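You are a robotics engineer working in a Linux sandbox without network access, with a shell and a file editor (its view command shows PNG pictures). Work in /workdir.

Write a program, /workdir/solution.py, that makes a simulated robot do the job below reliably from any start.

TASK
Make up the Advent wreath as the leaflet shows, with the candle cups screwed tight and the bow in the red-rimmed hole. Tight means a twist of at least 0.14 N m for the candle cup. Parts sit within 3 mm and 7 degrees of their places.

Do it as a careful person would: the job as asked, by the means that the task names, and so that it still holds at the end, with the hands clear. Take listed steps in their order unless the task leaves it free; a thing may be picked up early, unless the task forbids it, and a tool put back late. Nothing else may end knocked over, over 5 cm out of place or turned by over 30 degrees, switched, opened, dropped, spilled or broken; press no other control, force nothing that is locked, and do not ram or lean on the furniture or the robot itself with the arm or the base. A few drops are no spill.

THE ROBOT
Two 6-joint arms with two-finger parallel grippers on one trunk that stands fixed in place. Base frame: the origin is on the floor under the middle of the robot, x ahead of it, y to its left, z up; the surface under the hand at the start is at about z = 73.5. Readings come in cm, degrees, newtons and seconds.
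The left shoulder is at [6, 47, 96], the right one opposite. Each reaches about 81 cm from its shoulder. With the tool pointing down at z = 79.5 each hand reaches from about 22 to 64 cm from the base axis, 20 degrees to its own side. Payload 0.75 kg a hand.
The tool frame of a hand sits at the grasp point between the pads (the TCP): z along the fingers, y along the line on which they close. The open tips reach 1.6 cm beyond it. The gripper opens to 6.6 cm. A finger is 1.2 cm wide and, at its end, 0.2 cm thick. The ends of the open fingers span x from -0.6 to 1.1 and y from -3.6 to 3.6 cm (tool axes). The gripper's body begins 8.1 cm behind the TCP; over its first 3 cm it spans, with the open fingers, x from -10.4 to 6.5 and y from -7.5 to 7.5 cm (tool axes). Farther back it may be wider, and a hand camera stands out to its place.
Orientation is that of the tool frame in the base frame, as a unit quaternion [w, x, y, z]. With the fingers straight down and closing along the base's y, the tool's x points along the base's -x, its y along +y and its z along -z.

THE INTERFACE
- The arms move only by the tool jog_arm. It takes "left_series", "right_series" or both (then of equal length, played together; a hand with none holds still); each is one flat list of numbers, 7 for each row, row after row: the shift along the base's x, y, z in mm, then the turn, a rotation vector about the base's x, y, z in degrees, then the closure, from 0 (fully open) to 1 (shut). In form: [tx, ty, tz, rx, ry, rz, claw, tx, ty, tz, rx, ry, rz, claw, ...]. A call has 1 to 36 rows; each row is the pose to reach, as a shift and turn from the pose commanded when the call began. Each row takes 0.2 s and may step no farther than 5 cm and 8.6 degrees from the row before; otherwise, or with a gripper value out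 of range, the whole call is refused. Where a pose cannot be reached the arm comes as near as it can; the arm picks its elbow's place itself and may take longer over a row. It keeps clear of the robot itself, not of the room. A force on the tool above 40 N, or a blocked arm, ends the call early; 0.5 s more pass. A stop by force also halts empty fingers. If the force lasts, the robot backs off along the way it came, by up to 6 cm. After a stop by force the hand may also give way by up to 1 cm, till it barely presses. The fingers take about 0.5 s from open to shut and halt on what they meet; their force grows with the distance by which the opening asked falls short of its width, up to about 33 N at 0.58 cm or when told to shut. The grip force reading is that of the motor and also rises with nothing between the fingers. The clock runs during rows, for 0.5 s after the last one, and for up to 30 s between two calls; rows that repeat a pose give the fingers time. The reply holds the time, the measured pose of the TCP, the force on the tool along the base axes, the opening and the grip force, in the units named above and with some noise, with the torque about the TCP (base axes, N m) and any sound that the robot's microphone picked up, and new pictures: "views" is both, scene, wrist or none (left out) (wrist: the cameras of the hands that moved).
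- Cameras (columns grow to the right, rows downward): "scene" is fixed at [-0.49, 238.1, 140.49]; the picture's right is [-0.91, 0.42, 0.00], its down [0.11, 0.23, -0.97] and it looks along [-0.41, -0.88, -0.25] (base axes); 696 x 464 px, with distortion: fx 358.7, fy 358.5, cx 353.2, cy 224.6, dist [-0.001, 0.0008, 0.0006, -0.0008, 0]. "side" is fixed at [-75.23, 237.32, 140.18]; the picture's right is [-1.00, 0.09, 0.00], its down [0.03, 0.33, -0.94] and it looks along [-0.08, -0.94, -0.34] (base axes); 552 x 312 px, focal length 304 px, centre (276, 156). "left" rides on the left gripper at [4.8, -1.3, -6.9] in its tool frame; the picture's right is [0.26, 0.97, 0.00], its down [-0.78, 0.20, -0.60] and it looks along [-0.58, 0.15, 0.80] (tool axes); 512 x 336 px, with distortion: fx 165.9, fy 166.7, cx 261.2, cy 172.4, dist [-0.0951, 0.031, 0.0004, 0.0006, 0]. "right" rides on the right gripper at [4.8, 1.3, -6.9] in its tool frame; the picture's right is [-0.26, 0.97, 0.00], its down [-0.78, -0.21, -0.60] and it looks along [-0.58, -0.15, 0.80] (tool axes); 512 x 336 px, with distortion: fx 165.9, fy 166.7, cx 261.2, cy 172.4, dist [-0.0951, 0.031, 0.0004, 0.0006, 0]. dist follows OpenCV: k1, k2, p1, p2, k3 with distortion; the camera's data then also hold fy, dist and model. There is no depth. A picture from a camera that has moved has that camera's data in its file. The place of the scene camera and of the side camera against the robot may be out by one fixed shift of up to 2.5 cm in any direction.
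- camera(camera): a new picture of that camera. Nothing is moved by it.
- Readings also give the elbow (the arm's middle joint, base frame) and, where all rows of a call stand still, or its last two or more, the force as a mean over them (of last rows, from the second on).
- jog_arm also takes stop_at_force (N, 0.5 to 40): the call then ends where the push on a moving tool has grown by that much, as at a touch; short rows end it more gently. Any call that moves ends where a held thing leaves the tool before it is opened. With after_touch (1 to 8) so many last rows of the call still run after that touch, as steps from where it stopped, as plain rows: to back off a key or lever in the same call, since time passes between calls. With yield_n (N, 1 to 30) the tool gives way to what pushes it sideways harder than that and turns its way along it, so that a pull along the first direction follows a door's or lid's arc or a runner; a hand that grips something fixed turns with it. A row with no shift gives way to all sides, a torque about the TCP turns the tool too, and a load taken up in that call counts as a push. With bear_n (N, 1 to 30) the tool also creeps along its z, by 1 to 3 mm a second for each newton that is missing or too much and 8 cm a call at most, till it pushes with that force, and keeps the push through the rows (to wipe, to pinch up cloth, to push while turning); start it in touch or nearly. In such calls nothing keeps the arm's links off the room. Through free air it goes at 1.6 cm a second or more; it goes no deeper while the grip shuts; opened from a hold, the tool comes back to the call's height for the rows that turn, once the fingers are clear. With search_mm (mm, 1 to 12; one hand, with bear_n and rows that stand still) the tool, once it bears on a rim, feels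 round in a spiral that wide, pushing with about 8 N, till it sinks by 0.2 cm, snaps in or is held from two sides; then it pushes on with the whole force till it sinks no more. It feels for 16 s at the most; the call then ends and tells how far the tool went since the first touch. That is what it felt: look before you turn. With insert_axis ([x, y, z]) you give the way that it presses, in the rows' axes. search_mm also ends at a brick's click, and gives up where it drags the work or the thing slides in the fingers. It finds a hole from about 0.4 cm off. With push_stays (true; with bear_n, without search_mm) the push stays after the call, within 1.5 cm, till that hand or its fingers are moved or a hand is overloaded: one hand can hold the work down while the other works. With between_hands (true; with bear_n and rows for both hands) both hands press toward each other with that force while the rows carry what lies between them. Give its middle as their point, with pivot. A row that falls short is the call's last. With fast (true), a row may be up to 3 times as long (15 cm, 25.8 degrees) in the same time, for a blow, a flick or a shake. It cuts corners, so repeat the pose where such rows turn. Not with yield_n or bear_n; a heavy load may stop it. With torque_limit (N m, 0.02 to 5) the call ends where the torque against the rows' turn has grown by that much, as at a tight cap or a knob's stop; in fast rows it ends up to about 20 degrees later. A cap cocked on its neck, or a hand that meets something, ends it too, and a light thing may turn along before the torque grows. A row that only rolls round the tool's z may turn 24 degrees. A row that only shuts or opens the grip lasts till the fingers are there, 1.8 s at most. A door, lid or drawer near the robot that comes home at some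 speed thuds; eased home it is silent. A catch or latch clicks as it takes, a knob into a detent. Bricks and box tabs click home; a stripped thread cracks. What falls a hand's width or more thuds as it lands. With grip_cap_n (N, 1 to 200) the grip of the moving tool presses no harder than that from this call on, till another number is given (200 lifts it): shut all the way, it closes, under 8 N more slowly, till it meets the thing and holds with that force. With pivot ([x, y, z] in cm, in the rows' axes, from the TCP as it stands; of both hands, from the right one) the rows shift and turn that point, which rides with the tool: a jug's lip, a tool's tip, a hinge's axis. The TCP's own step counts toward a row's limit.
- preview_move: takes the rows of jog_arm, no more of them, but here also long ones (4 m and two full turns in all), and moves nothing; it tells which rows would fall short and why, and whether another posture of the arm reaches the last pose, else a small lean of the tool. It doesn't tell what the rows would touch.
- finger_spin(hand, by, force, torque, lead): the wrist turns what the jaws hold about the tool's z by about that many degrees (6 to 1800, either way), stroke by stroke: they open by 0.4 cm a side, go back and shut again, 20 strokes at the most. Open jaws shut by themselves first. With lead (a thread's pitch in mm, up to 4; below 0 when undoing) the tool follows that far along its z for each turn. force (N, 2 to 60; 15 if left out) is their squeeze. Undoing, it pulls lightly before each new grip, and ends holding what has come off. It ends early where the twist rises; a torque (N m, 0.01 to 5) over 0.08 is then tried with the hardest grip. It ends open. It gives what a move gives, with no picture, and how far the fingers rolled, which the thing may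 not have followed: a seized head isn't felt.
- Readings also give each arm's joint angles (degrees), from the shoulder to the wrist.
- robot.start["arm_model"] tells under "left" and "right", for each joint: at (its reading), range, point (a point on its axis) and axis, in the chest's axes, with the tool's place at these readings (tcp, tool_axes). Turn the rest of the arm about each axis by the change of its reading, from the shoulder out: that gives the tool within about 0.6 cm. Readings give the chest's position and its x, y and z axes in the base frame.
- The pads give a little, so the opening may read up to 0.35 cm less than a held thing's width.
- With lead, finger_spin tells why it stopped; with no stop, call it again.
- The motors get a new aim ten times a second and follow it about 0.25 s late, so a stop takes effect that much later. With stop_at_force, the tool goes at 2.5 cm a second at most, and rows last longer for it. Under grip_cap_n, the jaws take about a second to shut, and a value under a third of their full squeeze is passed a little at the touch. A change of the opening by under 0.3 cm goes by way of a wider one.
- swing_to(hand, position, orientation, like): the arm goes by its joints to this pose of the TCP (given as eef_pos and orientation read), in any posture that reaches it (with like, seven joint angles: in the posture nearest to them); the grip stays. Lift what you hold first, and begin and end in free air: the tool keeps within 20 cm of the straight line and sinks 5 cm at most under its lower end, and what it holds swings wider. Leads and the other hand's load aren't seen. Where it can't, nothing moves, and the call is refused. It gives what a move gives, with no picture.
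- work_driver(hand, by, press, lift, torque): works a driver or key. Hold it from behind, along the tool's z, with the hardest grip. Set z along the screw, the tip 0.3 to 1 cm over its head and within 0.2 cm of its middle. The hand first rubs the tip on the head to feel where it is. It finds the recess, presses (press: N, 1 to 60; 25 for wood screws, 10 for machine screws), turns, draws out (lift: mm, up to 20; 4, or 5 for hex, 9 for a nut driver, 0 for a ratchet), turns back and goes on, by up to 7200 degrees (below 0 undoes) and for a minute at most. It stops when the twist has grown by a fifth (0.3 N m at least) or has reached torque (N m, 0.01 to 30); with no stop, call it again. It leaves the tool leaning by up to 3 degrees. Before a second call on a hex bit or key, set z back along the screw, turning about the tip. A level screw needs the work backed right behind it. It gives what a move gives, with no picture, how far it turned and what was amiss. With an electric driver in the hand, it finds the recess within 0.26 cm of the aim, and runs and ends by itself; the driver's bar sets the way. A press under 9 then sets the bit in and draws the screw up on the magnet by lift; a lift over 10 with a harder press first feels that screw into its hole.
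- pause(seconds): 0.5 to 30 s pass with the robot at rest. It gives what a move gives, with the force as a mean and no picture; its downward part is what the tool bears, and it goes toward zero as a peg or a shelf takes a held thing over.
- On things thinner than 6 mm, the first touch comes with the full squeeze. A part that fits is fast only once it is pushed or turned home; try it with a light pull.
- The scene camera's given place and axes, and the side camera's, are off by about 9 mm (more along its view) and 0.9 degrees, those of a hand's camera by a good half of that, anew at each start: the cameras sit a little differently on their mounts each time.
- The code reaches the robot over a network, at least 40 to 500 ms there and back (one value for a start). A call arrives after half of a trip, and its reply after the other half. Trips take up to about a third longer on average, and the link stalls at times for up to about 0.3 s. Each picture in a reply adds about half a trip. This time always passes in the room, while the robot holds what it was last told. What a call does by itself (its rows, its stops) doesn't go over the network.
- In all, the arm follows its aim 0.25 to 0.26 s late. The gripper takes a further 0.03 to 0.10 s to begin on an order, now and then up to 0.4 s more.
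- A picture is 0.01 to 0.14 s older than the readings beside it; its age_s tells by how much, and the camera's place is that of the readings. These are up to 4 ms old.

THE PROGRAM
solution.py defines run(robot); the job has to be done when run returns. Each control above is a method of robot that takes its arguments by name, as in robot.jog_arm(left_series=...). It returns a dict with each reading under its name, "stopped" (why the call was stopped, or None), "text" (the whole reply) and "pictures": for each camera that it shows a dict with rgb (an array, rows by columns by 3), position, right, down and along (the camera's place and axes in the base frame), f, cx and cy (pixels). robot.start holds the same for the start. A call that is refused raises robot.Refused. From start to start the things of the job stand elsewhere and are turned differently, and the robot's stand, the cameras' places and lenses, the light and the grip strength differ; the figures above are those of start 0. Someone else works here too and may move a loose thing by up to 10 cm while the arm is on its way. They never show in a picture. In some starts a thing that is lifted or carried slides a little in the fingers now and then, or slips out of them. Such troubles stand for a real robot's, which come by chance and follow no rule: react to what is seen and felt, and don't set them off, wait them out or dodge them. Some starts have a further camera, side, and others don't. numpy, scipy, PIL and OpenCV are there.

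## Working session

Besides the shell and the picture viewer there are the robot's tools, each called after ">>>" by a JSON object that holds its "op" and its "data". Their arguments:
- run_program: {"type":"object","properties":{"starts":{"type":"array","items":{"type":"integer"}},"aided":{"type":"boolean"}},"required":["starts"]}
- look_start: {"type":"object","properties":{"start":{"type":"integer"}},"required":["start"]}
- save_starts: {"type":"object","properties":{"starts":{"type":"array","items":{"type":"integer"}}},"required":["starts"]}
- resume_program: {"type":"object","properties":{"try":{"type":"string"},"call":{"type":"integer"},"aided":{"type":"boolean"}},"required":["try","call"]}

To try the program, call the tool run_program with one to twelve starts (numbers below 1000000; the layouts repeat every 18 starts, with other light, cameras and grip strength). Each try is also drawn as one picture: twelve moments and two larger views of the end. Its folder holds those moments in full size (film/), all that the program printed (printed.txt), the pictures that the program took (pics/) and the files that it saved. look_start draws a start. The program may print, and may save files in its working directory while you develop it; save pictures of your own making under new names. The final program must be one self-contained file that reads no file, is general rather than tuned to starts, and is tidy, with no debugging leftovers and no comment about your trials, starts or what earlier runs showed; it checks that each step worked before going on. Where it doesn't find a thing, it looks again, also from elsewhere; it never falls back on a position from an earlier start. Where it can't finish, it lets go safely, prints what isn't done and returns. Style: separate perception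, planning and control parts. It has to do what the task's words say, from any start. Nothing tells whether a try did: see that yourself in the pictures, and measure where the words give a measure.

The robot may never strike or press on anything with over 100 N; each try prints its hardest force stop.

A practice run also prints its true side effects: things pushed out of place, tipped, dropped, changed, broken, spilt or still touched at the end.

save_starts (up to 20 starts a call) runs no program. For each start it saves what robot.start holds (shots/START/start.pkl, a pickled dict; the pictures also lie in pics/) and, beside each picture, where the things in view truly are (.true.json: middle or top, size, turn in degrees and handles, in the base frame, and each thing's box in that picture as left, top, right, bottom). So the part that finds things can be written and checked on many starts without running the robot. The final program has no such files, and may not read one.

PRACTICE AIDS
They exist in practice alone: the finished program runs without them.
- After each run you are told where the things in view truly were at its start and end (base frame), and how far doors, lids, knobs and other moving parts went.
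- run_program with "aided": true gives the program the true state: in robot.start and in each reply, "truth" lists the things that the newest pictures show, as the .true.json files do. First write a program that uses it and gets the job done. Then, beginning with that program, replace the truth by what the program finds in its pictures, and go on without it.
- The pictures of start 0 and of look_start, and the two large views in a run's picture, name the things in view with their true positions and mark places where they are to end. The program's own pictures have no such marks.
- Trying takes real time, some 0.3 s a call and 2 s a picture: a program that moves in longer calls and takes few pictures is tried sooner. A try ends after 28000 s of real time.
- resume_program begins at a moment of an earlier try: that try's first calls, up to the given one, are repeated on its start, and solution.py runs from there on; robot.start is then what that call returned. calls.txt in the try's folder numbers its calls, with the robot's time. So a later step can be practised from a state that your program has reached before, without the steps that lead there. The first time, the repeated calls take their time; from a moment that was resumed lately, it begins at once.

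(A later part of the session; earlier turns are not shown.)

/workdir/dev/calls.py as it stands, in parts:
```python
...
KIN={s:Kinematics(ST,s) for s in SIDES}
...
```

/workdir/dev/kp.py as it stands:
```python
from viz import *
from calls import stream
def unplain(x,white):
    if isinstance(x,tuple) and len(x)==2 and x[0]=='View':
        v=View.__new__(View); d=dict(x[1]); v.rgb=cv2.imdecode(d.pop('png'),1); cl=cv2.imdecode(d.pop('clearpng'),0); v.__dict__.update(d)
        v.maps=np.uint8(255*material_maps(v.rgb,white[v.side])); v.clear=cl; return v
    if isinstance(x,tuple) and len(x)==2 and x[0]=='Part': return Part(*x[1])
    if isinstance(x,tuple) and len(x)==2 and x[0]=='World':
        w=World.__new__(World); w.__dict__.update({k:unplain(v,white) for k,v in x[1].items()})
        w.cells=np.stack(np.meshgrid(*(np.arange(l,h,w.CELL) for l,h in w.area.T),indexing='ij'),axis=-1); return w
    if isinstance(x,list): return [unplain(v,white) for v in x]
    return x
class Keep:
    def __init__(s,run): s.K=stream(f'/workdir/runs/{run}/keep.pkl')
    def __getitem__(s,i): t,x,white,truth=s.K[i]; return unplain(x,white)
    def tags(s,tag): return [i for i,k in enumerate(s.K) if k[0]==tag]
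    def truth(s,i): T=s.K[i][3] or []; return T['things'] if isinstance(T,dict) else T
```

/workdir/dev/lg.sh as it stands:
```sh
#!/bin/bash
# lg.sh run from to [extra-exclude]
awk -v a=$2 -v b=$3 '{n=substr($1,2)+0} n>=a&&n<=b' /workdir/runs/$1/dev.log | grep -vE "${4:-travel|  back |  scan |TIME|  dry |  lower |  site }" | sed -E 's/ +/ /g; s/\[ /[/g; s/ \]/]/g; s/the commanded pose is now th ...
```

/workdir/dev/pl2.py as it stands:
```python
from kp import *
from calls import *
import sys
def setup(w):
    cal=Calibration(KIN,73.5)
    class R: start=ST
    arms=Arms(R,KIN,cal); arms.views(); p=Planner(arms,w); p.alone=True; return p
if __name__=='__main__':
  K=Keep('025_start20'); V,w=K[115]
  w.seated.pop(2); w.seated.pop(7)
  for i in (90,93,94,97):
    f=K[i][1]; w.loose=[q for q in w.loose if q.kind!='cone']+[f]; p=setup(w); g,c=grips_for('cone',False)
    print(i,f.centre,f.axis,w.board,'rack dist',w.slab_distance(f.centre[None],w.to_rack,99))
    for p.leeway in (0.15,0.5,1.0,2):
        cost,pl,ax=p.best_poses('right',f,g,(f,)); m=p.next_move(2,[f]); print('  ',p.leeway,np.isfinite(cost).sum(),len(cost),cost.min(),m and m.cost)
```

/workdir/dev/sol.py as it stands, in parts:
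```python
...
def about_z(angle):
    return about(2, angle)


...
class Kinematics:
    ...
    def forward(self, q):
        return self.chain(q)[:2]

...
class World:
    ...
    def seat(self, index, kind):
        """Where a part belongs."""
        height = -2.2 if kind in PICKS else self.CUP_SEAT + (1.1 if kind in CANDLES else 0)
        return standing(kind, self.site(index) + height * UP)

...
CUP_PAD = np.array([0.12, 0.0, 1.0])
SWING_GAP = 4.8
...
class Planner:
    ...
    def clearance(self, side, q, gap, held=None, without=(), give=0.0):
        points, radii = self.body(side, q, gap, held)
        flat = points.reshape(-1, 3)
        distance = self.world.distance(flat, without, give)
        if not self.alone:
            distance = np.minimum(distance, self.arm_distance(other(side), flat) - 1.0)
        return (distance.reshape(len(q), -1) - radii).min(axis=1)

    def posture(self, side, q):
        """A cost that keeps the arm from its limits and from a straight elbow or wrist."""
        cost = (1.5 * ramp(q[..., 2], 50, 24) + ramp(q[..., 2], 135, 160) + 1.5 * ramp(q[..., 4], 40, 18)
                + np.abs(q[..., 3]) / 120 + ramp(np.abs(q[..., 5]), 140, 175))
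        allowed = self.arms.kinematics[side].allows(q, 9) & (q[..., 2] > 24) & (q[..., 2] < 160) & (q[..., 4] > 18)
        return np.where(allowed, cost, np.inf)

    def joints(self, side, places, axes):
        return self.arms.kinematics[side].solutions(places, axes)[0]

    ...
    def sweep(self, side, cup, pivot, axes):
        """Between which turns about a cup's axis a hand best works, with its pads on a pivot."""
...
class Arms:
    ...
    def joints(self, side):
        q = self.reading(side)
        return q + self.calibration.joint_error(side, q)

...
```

View /workdir/view/s.png

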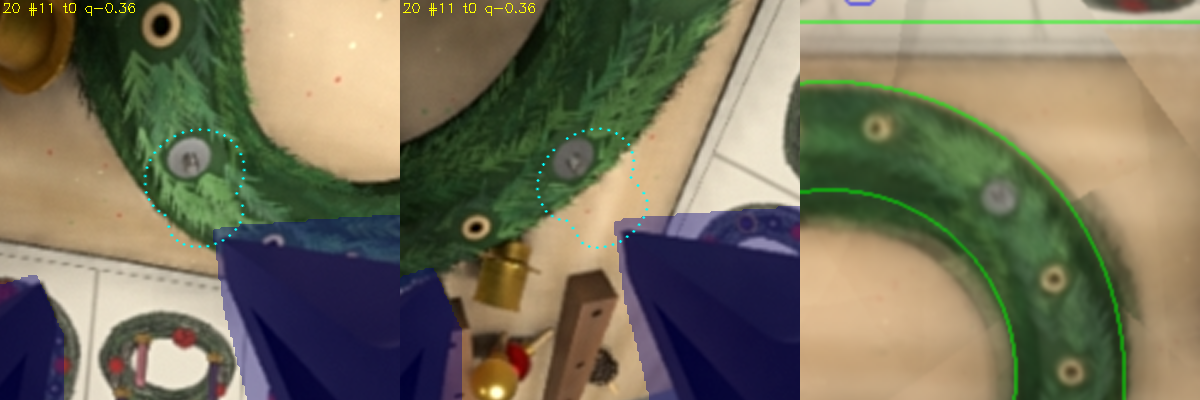

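```bash
cd /workdir/dev; export OMP_NUM_THREADS=1; cat > pl3.py <<'E'
from pl2 import *
K=Keep('025_start20'); V,w=K[1]; w.centre[2]=77.45; w.board=74.45
p=setup(w); q=np.array([40.04,62.94,35.5,3.73,84.78,53.55]); place,axes=KIN['right'].forward(q); cup=w.seat(8,'cup'); w.loose.append(cup)
pivot=place+axes@CUP_PAD; print(pivot,cup.centre,axes[:,2],w.leaflet)
spins=np.arange(-180,181,15); t=about_z(spins)@axes; Q=p.joints('right',pivot-t@CUP_PAD,t)
for s,x in zip(spins,Q): print(s,x.round(),p.posture('right',x).round(1), None if np.isnan(x).any() else p.clearance('right',x[None],SWING_GAP,None,(cup,)).round(1))
print(p.sweep('right',cup,pivot,axes))
E
python3 pl3.py; ./lg.sh 025_start20 60 82 "  scan |TIME|  dry "; cd ..; grep -h " span " runs/025_*/dev.log | sed -E 's/ +/ /g' | cut -c1-120
```

```text
[49.36 -8.66 79.05] [49.3  -8.72 79.8 ] [-0.08  0.01 -1.  ] [np.float64(57.75), np.float64(-20.430947087861554), np.float64(20.069052912138446)]
-180 [  43.   55.   52.   -4.   71. -122.] 0.0 [1.]
-165 [  43.   54.   54.   -3.   69. -137.] 0.0 [1.]
-150 [  42.   53.   55.   -2.   67. -153.] 0.4 [1.1]
-135 [  42.   53.   56.   -1.   67. -169.] inf [1.2]
-120 [ 41.  53.  55.   1.  67. 175.] inf [1.3]
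-105 [ 41.  53.  55.   2.  68. 159.] 0.6 [1.2]
-90 [ 40.  54.  53.   3.  69. 143.] 0.1 [1.1]
-75 [ 40.  55.  51.   4.  71. 128.] 0.0 [1.]
-60 [ 40.  56.  49.   5.  73. 112.] 0.1 [1.]
-45 [40. 58. 46.  5. 76. 97.] 0.3 [1.]
-30 [40. 59. 43.  5. 79. 83.] 0.5 [1.]
-15 [40. 61. 39.  4. 82. 68.] inf [1.]
0 [40. 63. 36.  4. 85. 54.] inf [1.]
15 [40. 65. 32.  3. 87. 39.] inf [1.]
30 [41. 66. 30.  2. 89. 25.] inf [1.1]
45 [41. 67. 28.  0. 90. 10.] inf [1.2]
60 [42. 66. 29. -1. 90. -4.] inf [1.3]
75 [ 42.  66.  30.  -2.  89. -19.] inf [1.3]
90 [ 43.  64.  33.  -3.  87. -33.] inf [1.1]
105 [ 43.  63.  36.  -4.  84. -48.] inf [1.1]
120 [ 43.  61.  40.  -5.  81. -62.] 0.6 [1.]
135 [ 43.  59.  43.  -5.  78. -77.] 0.4 [1.]
150 [ 43.  57.  46.  -5.  76. -91.] 0.2 [1.]
165 [  43.   56.   49.   -5.   73. -106.] 0.1 [1.]
180 [  43.   55.   52.   -4.   71. -122.] 0.0 [1.]
(np.int64(0), np.int64(0))
[60] lower 1.25 1.11 [38.02 0.02 77.] [-3.2 3.8 5.5] 2.60 
[61] lower 1.50 1.12 [38.03 0.01 76.99] [0.5 -1.2 9.3] 2.60 
[63] STEP 8 cup 
[64] travel left 1 [27. -21. 118. 0. 83. 27.] [-0. 0.3 -0.1 0.1 -0.1 0.1] 
[65] travel right 1 [69. 44. 69. -27. 59. 1.] [0.2 -0.2 0.2 0.2 0. -0.1] 
[66] travel right 1 [40. 50. 59. 24. 68. -31.] [-0.4 0.1 -0.2 -0.4 0.1 0.] 
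[66] inspect cup [37.99 0.13 76.06] [-0.05 0.12 -0.25] 0 0.72 #5
[66] move right 0.30 0.15 [0. 0. 0.85] [0. 0. -1.] None 
[67] travel right 1 [56. 54. 50. 0. 76. 56.] [0.3 0.1 -0.1 0. 0. -0.2] 
[67] pregrasp [0.15 -0.06 0.06] 0.72 #6
[69] at [0.03 0.04 0.02] [0.9 -0.4 3.3] 
[70] gap 2.59 17.60 
[72] travel right 1 [40. 62. 31. 0. 87. 40.] [-0.2 -0.3 0.8 0. -0.5 0.4] 
[73] travel left 1 [42. 48. 86. 112. 40. 109.] [-0.5 -0.1 0.1 -1.1 0.3 0.7] 
[75] site [0.03 -0.02 0.01] [-0.12 -0.01 -0.] [0.97 0.83] [40.67 -0.27 77.] 0.12 #7
[75] held foot [0.01 0.08 0.41] tilt 4.70 q 0.74 offset [0.03 -0.02 0.01] #8
[76] travel right 1 [38. 65. 26. 5. 91. 53.] [0.2 0.1 -0.2 0.1 0.3 0.2] 
[78] site [-0.03 0.05 -0.01] [-0.22 -0.01 -0.01] [0.93 0.8] [40.84 -0.24 77.] -0.32 #9
[78] held foot [-0.13 -0.01 -0.] tilt 3.30 q 0.72 offset [-0.04 0.05 0.03] #10
[82] landed [0.15 -0.09 -1.92] [1.4 1. 3.5] 
[96] span [-70. 52.] lean 6.45 [ 0.21 -0.13 -0.18] [35.13 48.17 62.61 6.65 67.13 61.9 ] 
[174] span [-60. 52.] lean 20.49 [ 0.16 -0.16 -0.22] [44.99 49.41 63.03 -0.38 46.97 0.59] 
[273] span [-60. 62.] lean 6.68 [ 0.08 -0.11 -0.47] [48.08 29.43 98.9 8.33 53.03 41.6 ] 
[368] span [-65. 57.] lean 21.20 [-0.21 -0.08 -0.03] [ 66.51 42. 77.33 -23.28 65.37 106.99] 
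[124] span [-45. 62.] lean 25.18 [ 0.1 -0.01 0.01] [47.02 48.49 66.51 -9.15 40.75 14.72] 
[140] span [-45. 62.] lean 26.12 [ 0. -0.01 0.12] [ 47.42 48.54 66.74 -11.45 40.15 24.92] 
[225] span [-105. 17.] lean 10.57 [-0.05 0.11 -0.44] [ 34.16 43.67 73.36 8.44 55.22 133.85] 
[234] span [-65. 57.] lean 0.49 [-0.02 0.01 -0.04] [36.78 48.87 62.24 -0.06 68.4 36.25] 
[314] span [-60. 62.] lean 4.55 [-0. 0.1 0.03] [60.5 56.93 45.25 3.55 80.72 81.75] 
[389] span [-65. 57.] lean 4.75 [ 0.06 0.15 -0.21] [50.48 30.5 97.21 1.74 56.75 26.05] 
[85] span [ 0. -8.] lean 4.95 [ 0.21 -0.11 -0.44] [40.04 62.94 35.5 3.73 84.78 53.55] 
[192] span [-75. 47.] lean 0.71 [ 0.01 -0.02 -0.42] [ 41.14 56.71 47.75 0.43 75. -65.25] 
[203] span [-35. 87.] lean 0.14 [ 0. -0. -0.26] [ 41.28 55.18 50.76 0.14 74.02 116.25] 
[306] span [ -5. 117.] lean 5.67 [ 0.37 0.1 -0.45] [39.74 60.89 39.71 5.64 80.01 30.66] 
[388] span [-85. 37.] lean 25.88 [-0.21 0.12 0.09] [ 68.85 46.51 71. -16.36 39.8 34.86] 
[451] span [-65. 57.] lean 0.26 [-0.01 -0. -0.13] [56.46 34.27 91.14 -0.17 54.38 56.75] 
[499] span [-65. 57.] lean 2.95 [ 0.23 0.07 -0.32] [54.06 35.23 89.24 3.34 56.63 51.26] 
[508] span [-95. 27.] lean 0.33 [ 0. 0.01 -0.11] [ 55.25 34.21 91.18 0.34 54.43 114.76] 
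[522] span [-35. 87.] lean 0.14 [-0. -0. 0.05] [ 55.15 34.18 91.06 -0.16 54.72 -110.34] 
[118] span [-35. 87.] lean 4.19 [ 0.15 0.12 -0.17] [ 43.15 56.5 47.31 -3.2 73.58 -23.45] 
[206] span [-95. 27.] lean 3.61 [ 0.11 -0.13 -0.18] [42.6 54.94 49.51 -3.43 74.01 28.7 ] 
[359] span [-65. 57.] lean 15.35 [ 0.02 -0.18 -0.14] [ 55.79 27.54 104.33 0.62 32.79 -4.75] 
[446] span [-65. 57.] lean 12.92 [-0.22 0.16 -0.07] [55.98 40.83 78.63 -1.54 73.33 -3.5 ] 
[508] span [-65. 57.] lean 0.30 [-0. -0.01 -0.1 ] [55.17 33.26 92.24 -0.24 54.73 55.2 ] 
[92] span [-115. -3.] lean 18.69 [-0.08 -0.13 0.09] [ 38.94 57.83 45.14 17.4 68.22 -71.55] 
[155] span [-45. 42.] lean 17.86 [-0. 0.01 0.1 ] [44.47 53. 54.63 -0.31 54.51 0.05] 
[200] span [-45. 37.] lean 25.63 [0.02 0. 0.05] [44.22 51.16 60.93 0.7 42.3 -0.95] 
[275] span [-20. 7.] lean 25.74 [ 0. -0.01 -0.09] [45.66 58.88 45.62 -0.42 49.76 0.35] 
[349] span [-90. 32.] lean 4.67 [ 0.1 0.02 -0.15] [33.39 47.52 63.83 4.88 69.14 37.85] 
[481] span [-20. 102.] lean 21.17 [-0.02 -0.26 -0.1 ] [ 52.79 51.19 59.03 21.38 61.56 -61.65] 
[564] span [-70. 52.] lean 4.24 [ 0.09 -0.08 -0.11] [49.58 30.39 96.13 3.88 56.43 45.75] 
[88] span [-30. 92.] lean 2.81 [-0. -0.15 -0.08] [ 40.65 54.3 50.73 1.09 72.46 129.9 ] 
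[175] span [-60. 62.] lean 10.08 [ 0.1 -0. -0.15] [41.49 49.9 60.31 1.14 59.64 -4.48] 
[257] span [-50. 32.] lean 12.32 [ 0.04 -0.27 -0.08] [65.15 56.76 47.19 -1.68 63.73 5.52] 
[357] span [-65. 57.] lean 10.53 [ 0.1 0.12 -0.06] [54.84 29.34 99.55 1.52 40.57 -6.58] 
[115] span [-55. 67.] lean 3.80 [-0.09 0.12 -0.19] [ 42.27 56.36 47. -2.24 73.61 -69.25] 
[306] span [-60. 62.] lean 2.64 [ 0.26 0.16 -0.38] [40.3 54.48 50.95 1.79 72.6 70.01] 
[413] span [-60. 62.] lean 5.91 [ 0.36 0.4 -0.28] [ 52.69 37.06 84.59 6.27 60.71 -10.95] 
[491] span [-70. 52.] lean 3.57 [-0.04 -0.02 -0.3 ] [54.02 34.35 89.69 4. 57.1 14.51] 
[127] span [-100. 22.] lean 12.10 [-0.1 -0.02 -0.18] [ 37.39 51.55 56.84 10.89 65.14 -79.93] 
[206] span [-60. 62.] lean 2.34 [ 0.25 -0.1 0.04] [41.13 58.55 41.88 0.37 77.12 33.24] 
[290] span [-45. 47.] lean 15.47 [-0.08 -0.14 -0.21] [63.72 53.92 52.86 0.77 57.81 3.94] 
[358] span [-65. 57.] lean 0.20 [-0.01 -0. -0.09] [52.4 32.65 92.38 -0.11 54.79 52.47] 
[405] span [-65. 57.] lean 4.65 [ 0.07 0. -0.31] [56.67 40.38 77.93 0.68 66.2 56.94] 
[606] span [-65. 57.] lean 0.50 [-0.02 -0. -0.09] [46.14 39.4 79.86 -0.43 60.41 61.34] 
[87] span [-80. 42.] lean 3.71 [ 0.02 -0.16 -0.36] [39.46 56.88 46.62 3.61 75.65 82.67] 
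[183] span [-120. 2.] lean 1.80 [ 0.04 0.38 -0.14] [ 41.87 59.77 40.52 -1.68 79.05 124.94] 
[281] span [-55. 37.] lean 14.59 [-0.09 -0.05 -0.13] [64.71 54.31 52.71 -1.16 58.42 5.54] 
[409] span [-65. 57.] lean 7.35 [-0.03 -0.04 -0.13] [55.51 39.48 80.2 -1.76 67.43 5.44] 
[116] span [-80. 42.] lean 4.53 [-0.18 0.11 -0.2 ] [40.48 52.96 52.76 3.24 71.15 61.52] 
[197] span [-35. 87.] lean 5.46 [ 0.23 -0.11 0.37] [40.48 55.29 47.57 3.98 73.34 17.23] 
[295] span [-60. 62.] lean 6.76 [ 0.14 -0.03 -0.22] [53.39 36.58 84.71 5.43 63.58 58.02] 
[407] span [-70. 52.] lean 14.80 [0.02 0.01 0.29] [53.86 43.55 71.93 3.47 78.84 -8.07] 
[90] span [-70. 52.] lean 9.49 [ 0.22 0.05 -0.28] [41.12 52.95 53.99 0.89 63.63 -4.5 ] 
[191] span [-40. 82.] lean 3.72 [ 0.06 0.03 -0.29] [39.23 57.1 45.62 3.64 76.19 60.4 ] 
[393] span [-65. 57.] lean 0.74 [ 0.08 0.05 -0.3 ] [51.1 48.18 62.75 -0.42 68.43 51.8 ] 
[470] span [-65. 57.] lean 0.59 [ 0.05 -0.06 -0.21] [47.34 35.55 86.82 0.34 58.02 44.9 ] 
[95] span [-95. 17.] lean 22.66 [ 0.05 0.08 -0.02] [ 40.25 51.8 58.97 17.56 52.56 -59.23] 
[306] span [-70. 52.] lean 6.99 [ 0.05 0.08 -0.26] [34.93 49.33 61.29 6.56 72.57 11.03] 
[385] span [-55. 67.] lean 5.11 [ 0.19 0.15 -0.31] [60.56 51.95 56.24 4.43 68.9 59.13] 
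[453] span [-35. 87.] lean 0.42 [-0.02 0. -0.1 ] [ 62.4 54.79 50.69 -0.36 74.28 -117.17] 
[482] span [-65. 57.] lean 0.48 [ 0.02 -0.14 -0.25] [ 52.52 27.63 102.24 0.05 50.52 52.03] 
```

```bash
cd /workdir/dev; f(){ W=170 ./lg.sh 025_start$1 $2 $3 "  scan |TIME|  dry |  site |  lower " | sed -E 's/head pan, tilt: \[[^]]*\] \/ //; s/stops so far: 1, the hardest at 4. N \/ //'; echo; }; f 21 715 741; f 27 755 774; f 30 800 825; f 30 925 944; f 30 1022 1038; f 30 1140 1154; f 28 680 691; f 18 700 712
```

```text
[716] held foot [-0.33 -0.2 0.11] tilt 5.10 q 0.86 offset [0.05 -0.03 0.03] #114
[717] travel right 1 [58. 53. 71. -82. 48. 116.] [-0.2 -0.2 0.3 0.1 -0.6 -0.3] 
[719] held foot [0.04 0.02 0.] tilt 0.30 q 0.87 offset [0.07 -0.07 0.04] #116
[721] landed [0.57 -0.02 -2.43] [-4.8 -9.1 3.7] 
[722] swayed [3.02 0.77 -3.3] [-4.1 -7.3 4.8] 
[724] held foot [-0.38 -0.01 -0.01] tilt 4.90 q 0.88 offset [0.06 -0.05 0.03] #118
[725] travel right 1 [58. 54. 72. -89. 51. 123.] [-0. 0.1 0.2 -0.4 0.2 0.3] 
[727] held foot [0.06 0.02 0.02] tilt 1.50 q 0.85 offset [0.05 -0.05 0.04] #120
[729] landed [0.05 -0.11 -0.69] [-3.7 -5. 4.] 
[730] swayed [2.47 -0.8 -2.78] [-4.3 -8.3 4.4] 
[732] held foot [-0.23 0.01 0.01] tilt 4.60 q 0.89 offset [0.07 -0.06 0.04] #122
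[733] travel right 1 [59. 55. 72. -94. 54. 128.] [-0. -0.1 -0.1 0. 0. -0.] 
[735] held foot [0.04 -0. 0.] tilt 0.30 q 0.86 offset [0.05 -0.06 0.04] #124
[737] landed [-0.08 -0.7 -2.59] [-6.2 -8.4 4.3] 
[738] swayed [2.37 -0.18 -2.5] [-6.4 -8.9 5.8] 
[740] held foot [-0.29 0.03 0.04] tilt 5.70 q 0.84 offset [0.06 -0.05 0.04] #126
[740] TROUBLE the gold can't be put in as it is held 

[755] swayed [-1.93 0.47 -7.15] [-1.2 -2.7 2.1] 
[756] swayed [-0.7 0.3 -13.32] [-2.5 -3.3 3.6] 
[757] in [-0.24 -0.21 -19.05] [-3. -2.1 2.8] 
[760] confirm [0.12 -0.02 -0.02] 0.95 ([41.4, -12.5, 78.1], -105.0, 0) None #102
[760] STEP 3 red 
[761] travel left 1 [27. -21. 118. 0. 83. 27.] [-0.2 0.4 -0. -0.3 -0.6 -0.2] 
[762] travel right 1 [1. 48. 69. 1. 98. -46.] [-0.1 -1.1 1.6 -0.1 -0.8 0.3] 
[763] travel right 1 [33. 24. 111. -26. 65. -10.] [0.4 -0.1 -0.1 0.6 0.2 -0.3] 
[763] inspect red [40.55 -42.55 75.79] [0.83 0.42 0.6] 82 0.47 #103
[763] move right 5.80 0.15 [0.15 0. 0.9] [-0.71 0. -0.71] None 
[764] travel right 1 [-14. 28. 112. 37. 64. 40.] [-0.1 0.6 -0.5 -0.4 0.2 0.4] 
[764] pregrasp [-0.14 0.76 0.16] 0.51 #104
[766] at [0. -0.05 0.01] [0.9 -2.1 4.7] 
[767] gap 2.90 20.70 
[770] travel right 2 [51. 55. 53. 42. 42. -64.] [-0.2 0.1 -0.7 -0.4 1.1 0.4] 
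[771] travel left 1 [55. 19. 126. -86. 27. 135.] [0.5 0.2 -0.1 -0.1 0.2 0.5] 
[773] held foot [-0.08 -0.07 0.35] tilt 10.00 q 0.76 offset [-0.03 0.04 0.04] #106
[773] TROUBLE the red can't be put in as it is held 

[802] landed [-0.58 0.55 -1.77] [-5.4 1.8 3.9] 
[803] swayed [0.05 0.9 -5.34] [-5.5 2.7 3.7] 
[804] swayed [-0.3 0.87 -12.56] [-3.1 0.5 3.4] 
[805] in [-0.13 0.99 -17.11] [-2.5 1.8 4.6] 
[806] in [-0.38 0.82 -19.9] [-5.9 2.9 5.8] 
[809] confirm [-0.04 -0.05 0.01] 0.54 ([35.0, 16.5, 78.4], 104.0, 0) ([39.9, 5.6, 76.3], -88.0, 0) #120
[809] STEP 7 gold 
[810] travel left 1 [27. -21. 118. 0. 83. 27.] [0.4 -0.1 -0.3 -0.4 0. 0.7] 
[812] travel right 2 [52. 38. 79. 20. 83. -90.] [0. -0.1 0.5 -0.1 -0.5 0.3] 
[813] travel right 1 [66. 61. 38. -4. 110. 69.] [-0.1 -0.7 1.3 0.1 -0.8 -0.2] 
[813] inspect gold [23.57 -8.62 75.92] [0.18 0.03 0.08] 72 0.69 #121
[813] move right 4.50 0.15 [0.15 0. 0.9] [-0.62 0. -0.79] None 
[814] travel right 1 [47. 26. 115. 54. 45. 86.] [-0.1 -0.2 -0.2 -0.7 0.2 0.4] 
[814] pregrasp [-0.01 -0.02 0.] 0.74 #122
[816] at [0.01 0.05 0.06] [-3.3 -5.6 3.8] 
[817] gap 3.03 19.60 
[820] travel right 2 [42. 57. 47. 28. 47. -47.] [0.1 0.5 -0.9 -0.2 0.7 0.4] 
[822] travel left 2 [56. 37. 98. -94. 37. 119.] [-0.3 0.2 -0.1 -0.1 -0.2 -0.1] 
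[824] held foot [0.39 0.14 0.] tilt 6.10 q 0.78 offset [-0.06 -0.02 -0.01] #124
[824] TROUBLE the gold can't be put in as it is held 

[927] landed [0.54 -0.35 -2.93] [-5.2 7.8 4.2] 
[928] swayed [3.01 -1.18 -2.74] [-3. 4.6 4.6] 
[930] held foot [-0.23 0. 0.08] tilt 3.90 q 0.83 offset [0. 0.01 0.01] #151
[932] landed [-0.55 -0.79 -2.42] [-6. 7.1 5.2] 
[933] swayed [2.72 -0.54 -2.86] [0.2 1.6 2.9] 
[935] held foot [-0.37 -0.01 0.07] tilt 8.90 q 0.81 offset [0. -0.01 0.02] #153
[936] travel left 1 [58. 51. 83. -96. 62. 132.] [0. -0. 0.1 0.1 -0.2 0.1] 
[938] held foot [-0.01 -0.02 -0.02] tilt 0.70 q 0.77 offset [0.1 0.05 0.02] #155
[940] landed [0.52 0.23 -1.79] [-6. 7.7 6.3] 
[941] swayed [3.55 -0.59 -2.99] [-1.6 2.7 3.8] 
[943] held foot [-0.46 -0.04 0.06] tilt 6.70 q 0.74 offset [0.12 0.07 -0.02] #157
[943] TROUBLE the gold can't be put in as it is held 

[1022] swayed [3.96 -0.71 -9.86] [-2.8 -2.2 5.2] 
[1023] in [3.92 -0.5 -14.14] [-3.6 -4. 6.4] 
[1024] in [4.05 -0.78 -16.17] [-5.7 -5.9 8.9] 
[1025] in [3.92 -0.56 -18.24] [-5.7 -6.6 8.5] 
[1028] confirm [0.02 0.14 -0.19] 0.83 ([40.4, -6.5, 78.1], -54.0, 0) None #173
[1028] STEP 3 red 
[1029] travel left 1 [27. -21. 118. 0. 83. 27.] [-0.4 -0. -0.4 0.2 0.2 -0.2] 
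[1030] travel right 1 [18. 39. 81. 53. 43. -140.] [-0.3 0.1 0.4 0.3 -0.3 -0.1] 
[1031] travel right 1 [43. 47. 62. -21. 59. 13.] [0.2 0.2 -0.2 -0.1 -0. 0.1] 
[1031] inspect red [57.55 -15.05 75.74] [0.06 0.08 0.1] 60 0.69 #174
[1031] move right 14.50 0.15 [0.15 0. 0.9] [-0.18 -0.71 -0.68] [40.16 9.11 76.02] 
[1032] travel right 1 [28. 41. 83. 18. 27. -3.] [-0.2 -0.1 0.2 -0.3 -0.1 0.] 
[1032] pregrasp [0.04 0.03 0.04] 0.25 #175
[1034] at [0.04 -0.07 0.09] [-9.3 -6.3 4.3] 
[1035] gap 3.40 17.10 
[1037] in hand [-0.21 -0.2 0.16] 16.52 0.82 #176
[1037] TROUBLE no way to put the red down 

[1141] held foot [-0.25 0.07 -0.08] tilt 2.00 q 0.78 offset [-0.03 -0. -0.05] #196
[1144] landed [0.78 0.58 -2.33] [1.4 -2.7 3.4] 
[1145] swayed [1.41 2.32 -9.97] [1.4 -7. 0.8] 
[1146] swayed [1.4 1.62 -15.33] [0.2 -2.4 3.8] 
[1147] in [1.31 1.87 -19.29] [-1.1 3.9 4.2] 
[1148] in [1.55 0.94 -19.81] [-1.5 1.2 7.5] 
[1149] in [1.52 0.29 -19.9] [-2.2 1.6 9.9] 
[1152] confirm [-0.04 0.11 0.17] 0.78 ([31.8, -3.3, 85.1], 48.0, 0) None #197
[1152] STEP 1 purple 
[1153] travel right 1 [27. -21. 118. 0. 83. 27.] [-0.3 -0.2 -0.3 0.1 0.5 -0.2] 
[1153] TROUBLE no way to move the left arm 
[1154] STEP 1 purple 

[680] travel left 1 [55. 37. 80. -29. 57. 93.] [-0.2 0.2 -0.4 0.8 -0. -0.3] 
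[682] travel left 2 [28. 34. 91. 40. 43. 160.] [0.2 0.1 0. 0.1 -0.1 0.2] 
[682] inspect cone [47.13 8.47 76.06] [-0.44 -0.06 -0.09] 95 0.74 #91
[682] move left 4.20 0.15 [0.19 0. 0.92] [-0.87 0. -0.5] None 
[684] travel left 2 [31. 40. 86. 45. 44. 90.] [0.2 0.5 -0.6 -0.2 0. 0.2] 
[684] pregrasp [-0.05 -0.04 0.01] 0.77 #92
[686] at [-0.07 0.02 0.06] [-7. 5.3 3.8] 
[687] gap 2.85 33.20 
[690] travel left 2 [53. 54. 67. -60. 82. 121.] [0. -0.1 -0.2 0.4 -0.2 -0.2] 
[690] TROUBLE no way to move the right arm 

[700] travel right 2 [27. -21. 118. 0. 83. 27.] [0.2 -0.2 0.7 -0.3 -0.4 0.3] 
[702] travel left 2 [49. 40. 72. -49. 97. 89.] [-0.1 0.3 -1.1 0.7 0.6 -0.3] 
[704] travel left 2 [0. 43. 63. 35. 83. 135.] [-0.1 -0.2 0.1 -0.1 -0.2 0.1] 
[704] inspect purple [52.57 26.1 80.71] [-0.99 -0.69 -0.84] 0 0.48 #103
[704] rival pink [-0.1 -0.15 -0.14] 0 0 0.63 0.71 
[704] move left 0.70 0.15 [-0.27 0. -0.91] [-0.42 0. -0.91] None 
[706] travel left 2 [15. 49. 59. 22. 86. -124.] [0.2 -0. -0.2 -0. 0.2 -0.] 
[706] pregrasp [0.02 -0.58 0.49] 0.55 #104
[708] at [0.28 -0.01 0.45] [6. -1.7 7.3] 
[709] gap 1.44 18.80 
[709] TROUBLE the fingers missed the purple 
[711] STEP 5 purple 
```

```bash
cd /workdir; cat > dev/pj.py <<'E'
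import re,sys,glob,numpy as np
def nums(l,k=1): return np.array(re.findall(r'\[([^\]]*)\]',l)[k].split(),float)
A=(0,0,0.9,-0.9,0,1.7,-1.7); R=[]
for f in sorted(sum((glob.glob(f'runs/{r}_*/dev.log') for r in sys.argv[1:]),[])):
    L=open(f).read().split('\n'); kind=''; out=[]
    for i,l in enumerate(L):
        if 'STEP' in l: kind=l.split()[3]; site=l.split()[2]; n=0
        if '  move ' in l: side=l.split()[2][0]; lean=np.degrees(np.arctan2(-nums(l,2)[0],-nums(l,2)[2]))
        if '  held ' in l: tilt=float(l.split('tilt')[1].split()[0])
        if '  landed ' in l and kind!='cup':
            p=nums(l); nx=L[i+1:i+3]; ok=all('swayed' in x for x in nx) and nums(nx[1])[2]<-8.5
            R.append((kind,n,p[0]+A[n%7],p[1],p[2],ok,side,lean,tilt)); out.append(('\n  %s%s%s:'%(kind[:2],site,side) if n==0 else '')+' %s%.1f'%('+' if ok else '.',p[0]+A[n%7])); n+=1
    print(f[5:16],''.join(out).replace('\n',' '))
for kinds in (('bow',),('cone',),('gold','red'),('purple','pink')):
    r=[x for x in R if x[0] in kinds]; print(kinds,'first',np.mean([x[5] for x in r if x[1]==0]).round(2),'all',np.mean([x[5] for x in r]).round(2),len(r))
    for a,b in ((-9,-0.75),(-0.75,-0.25),(-0.25,0.25),(0.25,0.75),(0.75,1.25),(1.25,9)):
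        s=[x[5] for x in r if a<=x[2]<b]; print('   x',a,b,sum(s),'/',len(s),end=';')
    print()
E
python3 dev/pj.py 025
```

```text
025_start18    bo0r: +-1.2   co9r: +-0.3   co11r: +0.1   co4r: +0.2   co2l: +0.3   go7r: +1.5   go6r: +-0.5   re10r: +0.1   re3l: +0.5   pu8r: +1.2   pu5l: .-0.6 .1.8 +0.8   pi12l: +0.8   pu1l: +1.0   pu1l: +0.5
025_start19    bo0l: +-0.4   co9r: +0.2   co11r: +0.1   co4l: .0.1 +0.1   co2l: +-0.2   go7r: +0.2   go6l: .0.2 .0.1 +0.7   re10r: +-0.2   re3l: +0.0   pu8r: +1.1   pu5l: +-0.1   pi12l: +0.1   pu1l: +0.7
025_start20    bo0r: +-0.1   co9r: +-0.4   co11r: +-0.2   co4l: .0.2 .-0.2 +1.0   co2l: +0.6   go7r: +-0.4
025_start21    bo0r: +-0.8   co9r: +0.0   co11r: +0.1   co4l: .-0.7 .-0.1 +0.7   co2l: +0.2   go7r: .0.6 .0.1 .0.8   go7l: .0.4 .-0.4 +1.3   go6l: +-0.2   re10r: +0.8   re3r: +-0.3   pu8l: +1.6   pu5l: +1.9   pi12l: +-0.3   pu1l: +-0.1
025_start22    bo0r: +-0.3   co9r: .0.7 +-0.5   co11r: +-0.5   co4l: +0.4   co2l: +0.6   go7l: .-0.0 .-0.8 +0.7   go6l: +-0.6   re10r: +0.1   re3l: +-0.2   pu8l: +1.4   pu5l: .-0.8 .0.5 +0.4   pi12l: +0.0   pu1l: +1.5
025_start23    bo0r: +0.6   co9r: +0.2   co11r: .0.1 +-0.3   co4l: +-0.2   co2l: +0.2   go7r: +-0.5   go6l: +-0.3   re10r: +0.1   re3r: +0.7   pu8l: +1.3   pu5l: +1.1   pi12l: .2.5 .1.6 +2.5   pu1l: +0.7
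025_start24    bo0r: +-0.4   co9r: +-0.4   co11r: +0.1   co4l: +0.0   co2l: +-0.1   go7l: +-1.1   go6r: +-0.4   re10r: +-0.4   re3l: .0.1 +0.5   pu8l: +1.1   pu5l: +0.4   pi12l: +-0.0   pu1l: .-0.2 .3.9 +1.3
025_start25    bo0r: +1.2   co9r: +-0.0   co11r: +-0.9   co4l: +-0.2   co2l: .1.0 +0.6
025_start26    bo0r: +-0.0   co9r: +0.3   co11r: +0.6   co4r: +0.5   co2l: +-0.4   go7r: +0.3   go6r: +0.1   re10r: +1.2   re3r: +1.3   pu8l: +1.3   pu5l: +0.5   pi12l: .0.6 .1.1 .3.2 +-0.7   pu1l: +0.0
025_start27    bo0r: +0.6   co9r: +-0.9   co11r: +0.2   co4l: +0.0   co2l: +-0.9   go7r: +-0.1   go6r: +0.7   re10r: +-1.1   re3r: .0.6 +-0.6   pu8l: +2.8   pu5l: +0.9   pi12l: .0.9 .2.3 .0.5 .0.7 .1.5 .4.7 .2.1 +0.4   pu1r: .0.4 .0.2 .0.2 .-0.2 .0.5 .2.9   pu1l: .1.6 +0.9
025_start28    bo0r: +-0.3   co9r: +-0.4   co11r: +-0.2   co4l: .0.5 +0.0   co2l: +0.6   go7l: +0.7   go6l: +1.1   re10r: +0.6   re3l: +0.1   pu8l: +-0.3   pu5l: +-0.2   pi12l: .2.1 .1.4 .2.6 .1.4 +1.8   pu1l: +-0.9
025_start30    bo0r: +0.3   co9r: +0.3   co11r: +-0.6   co4l: +0.1   co2l: +-0.6   go7r: +-0.3   go6l: .0.5 .-0.1 .0.1 .-0.4 .-0.6 .2.2   go6l: +0.3   re10r: +0.7   re3l: +-0.8   pu8l: +0.7   pu5l: +0.4   pi12l: +0.8   pu1l: +-0.7
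('bow',) first 1.0 all 1.0 12
   x -9 -0.75 2 / 2;   x -0.75 -0.25 4 / 4;   x -0.25 0.25 2 / 2;   x 0.25 0.75 3 / 3;   x 0.75 1.25 1 / 1;   x 1.25 9 0 / 0;
('cone',) first 0.85 all 0.84 57
   x -9 -0.75 3 / 3;   x -0.75 -0.25 10 / 11;   x -0.25 0.25 21 / 26;   x 0.25 0.75 13 / 15;   x 0.75 1.25 1 / 2;   x 1.25 9 0 / 0;
('gold', 'red') first 0.84 all 0.71 58
   x -9 -0.75 3 / 4;   x -0.75 -0.25 10 / 13;   x -0.25 0.25 11 / 18;   x 0.25 0.75 11 / 15;   x 0.75 1.25 3 / 4;   x 1.25 9 3 / 4;
('purple', 'pink') first 0.79 all 0.59 70
   x -9 -0.75 1 / 2;   x -0.75 -0.25 4 / 5;   x -0.25 0.25 7 / 11;   x 0.25 0.75 9 / 15;   x 0.75 1.25 10 / 12;   x 1.25 9 10 / 25;
```

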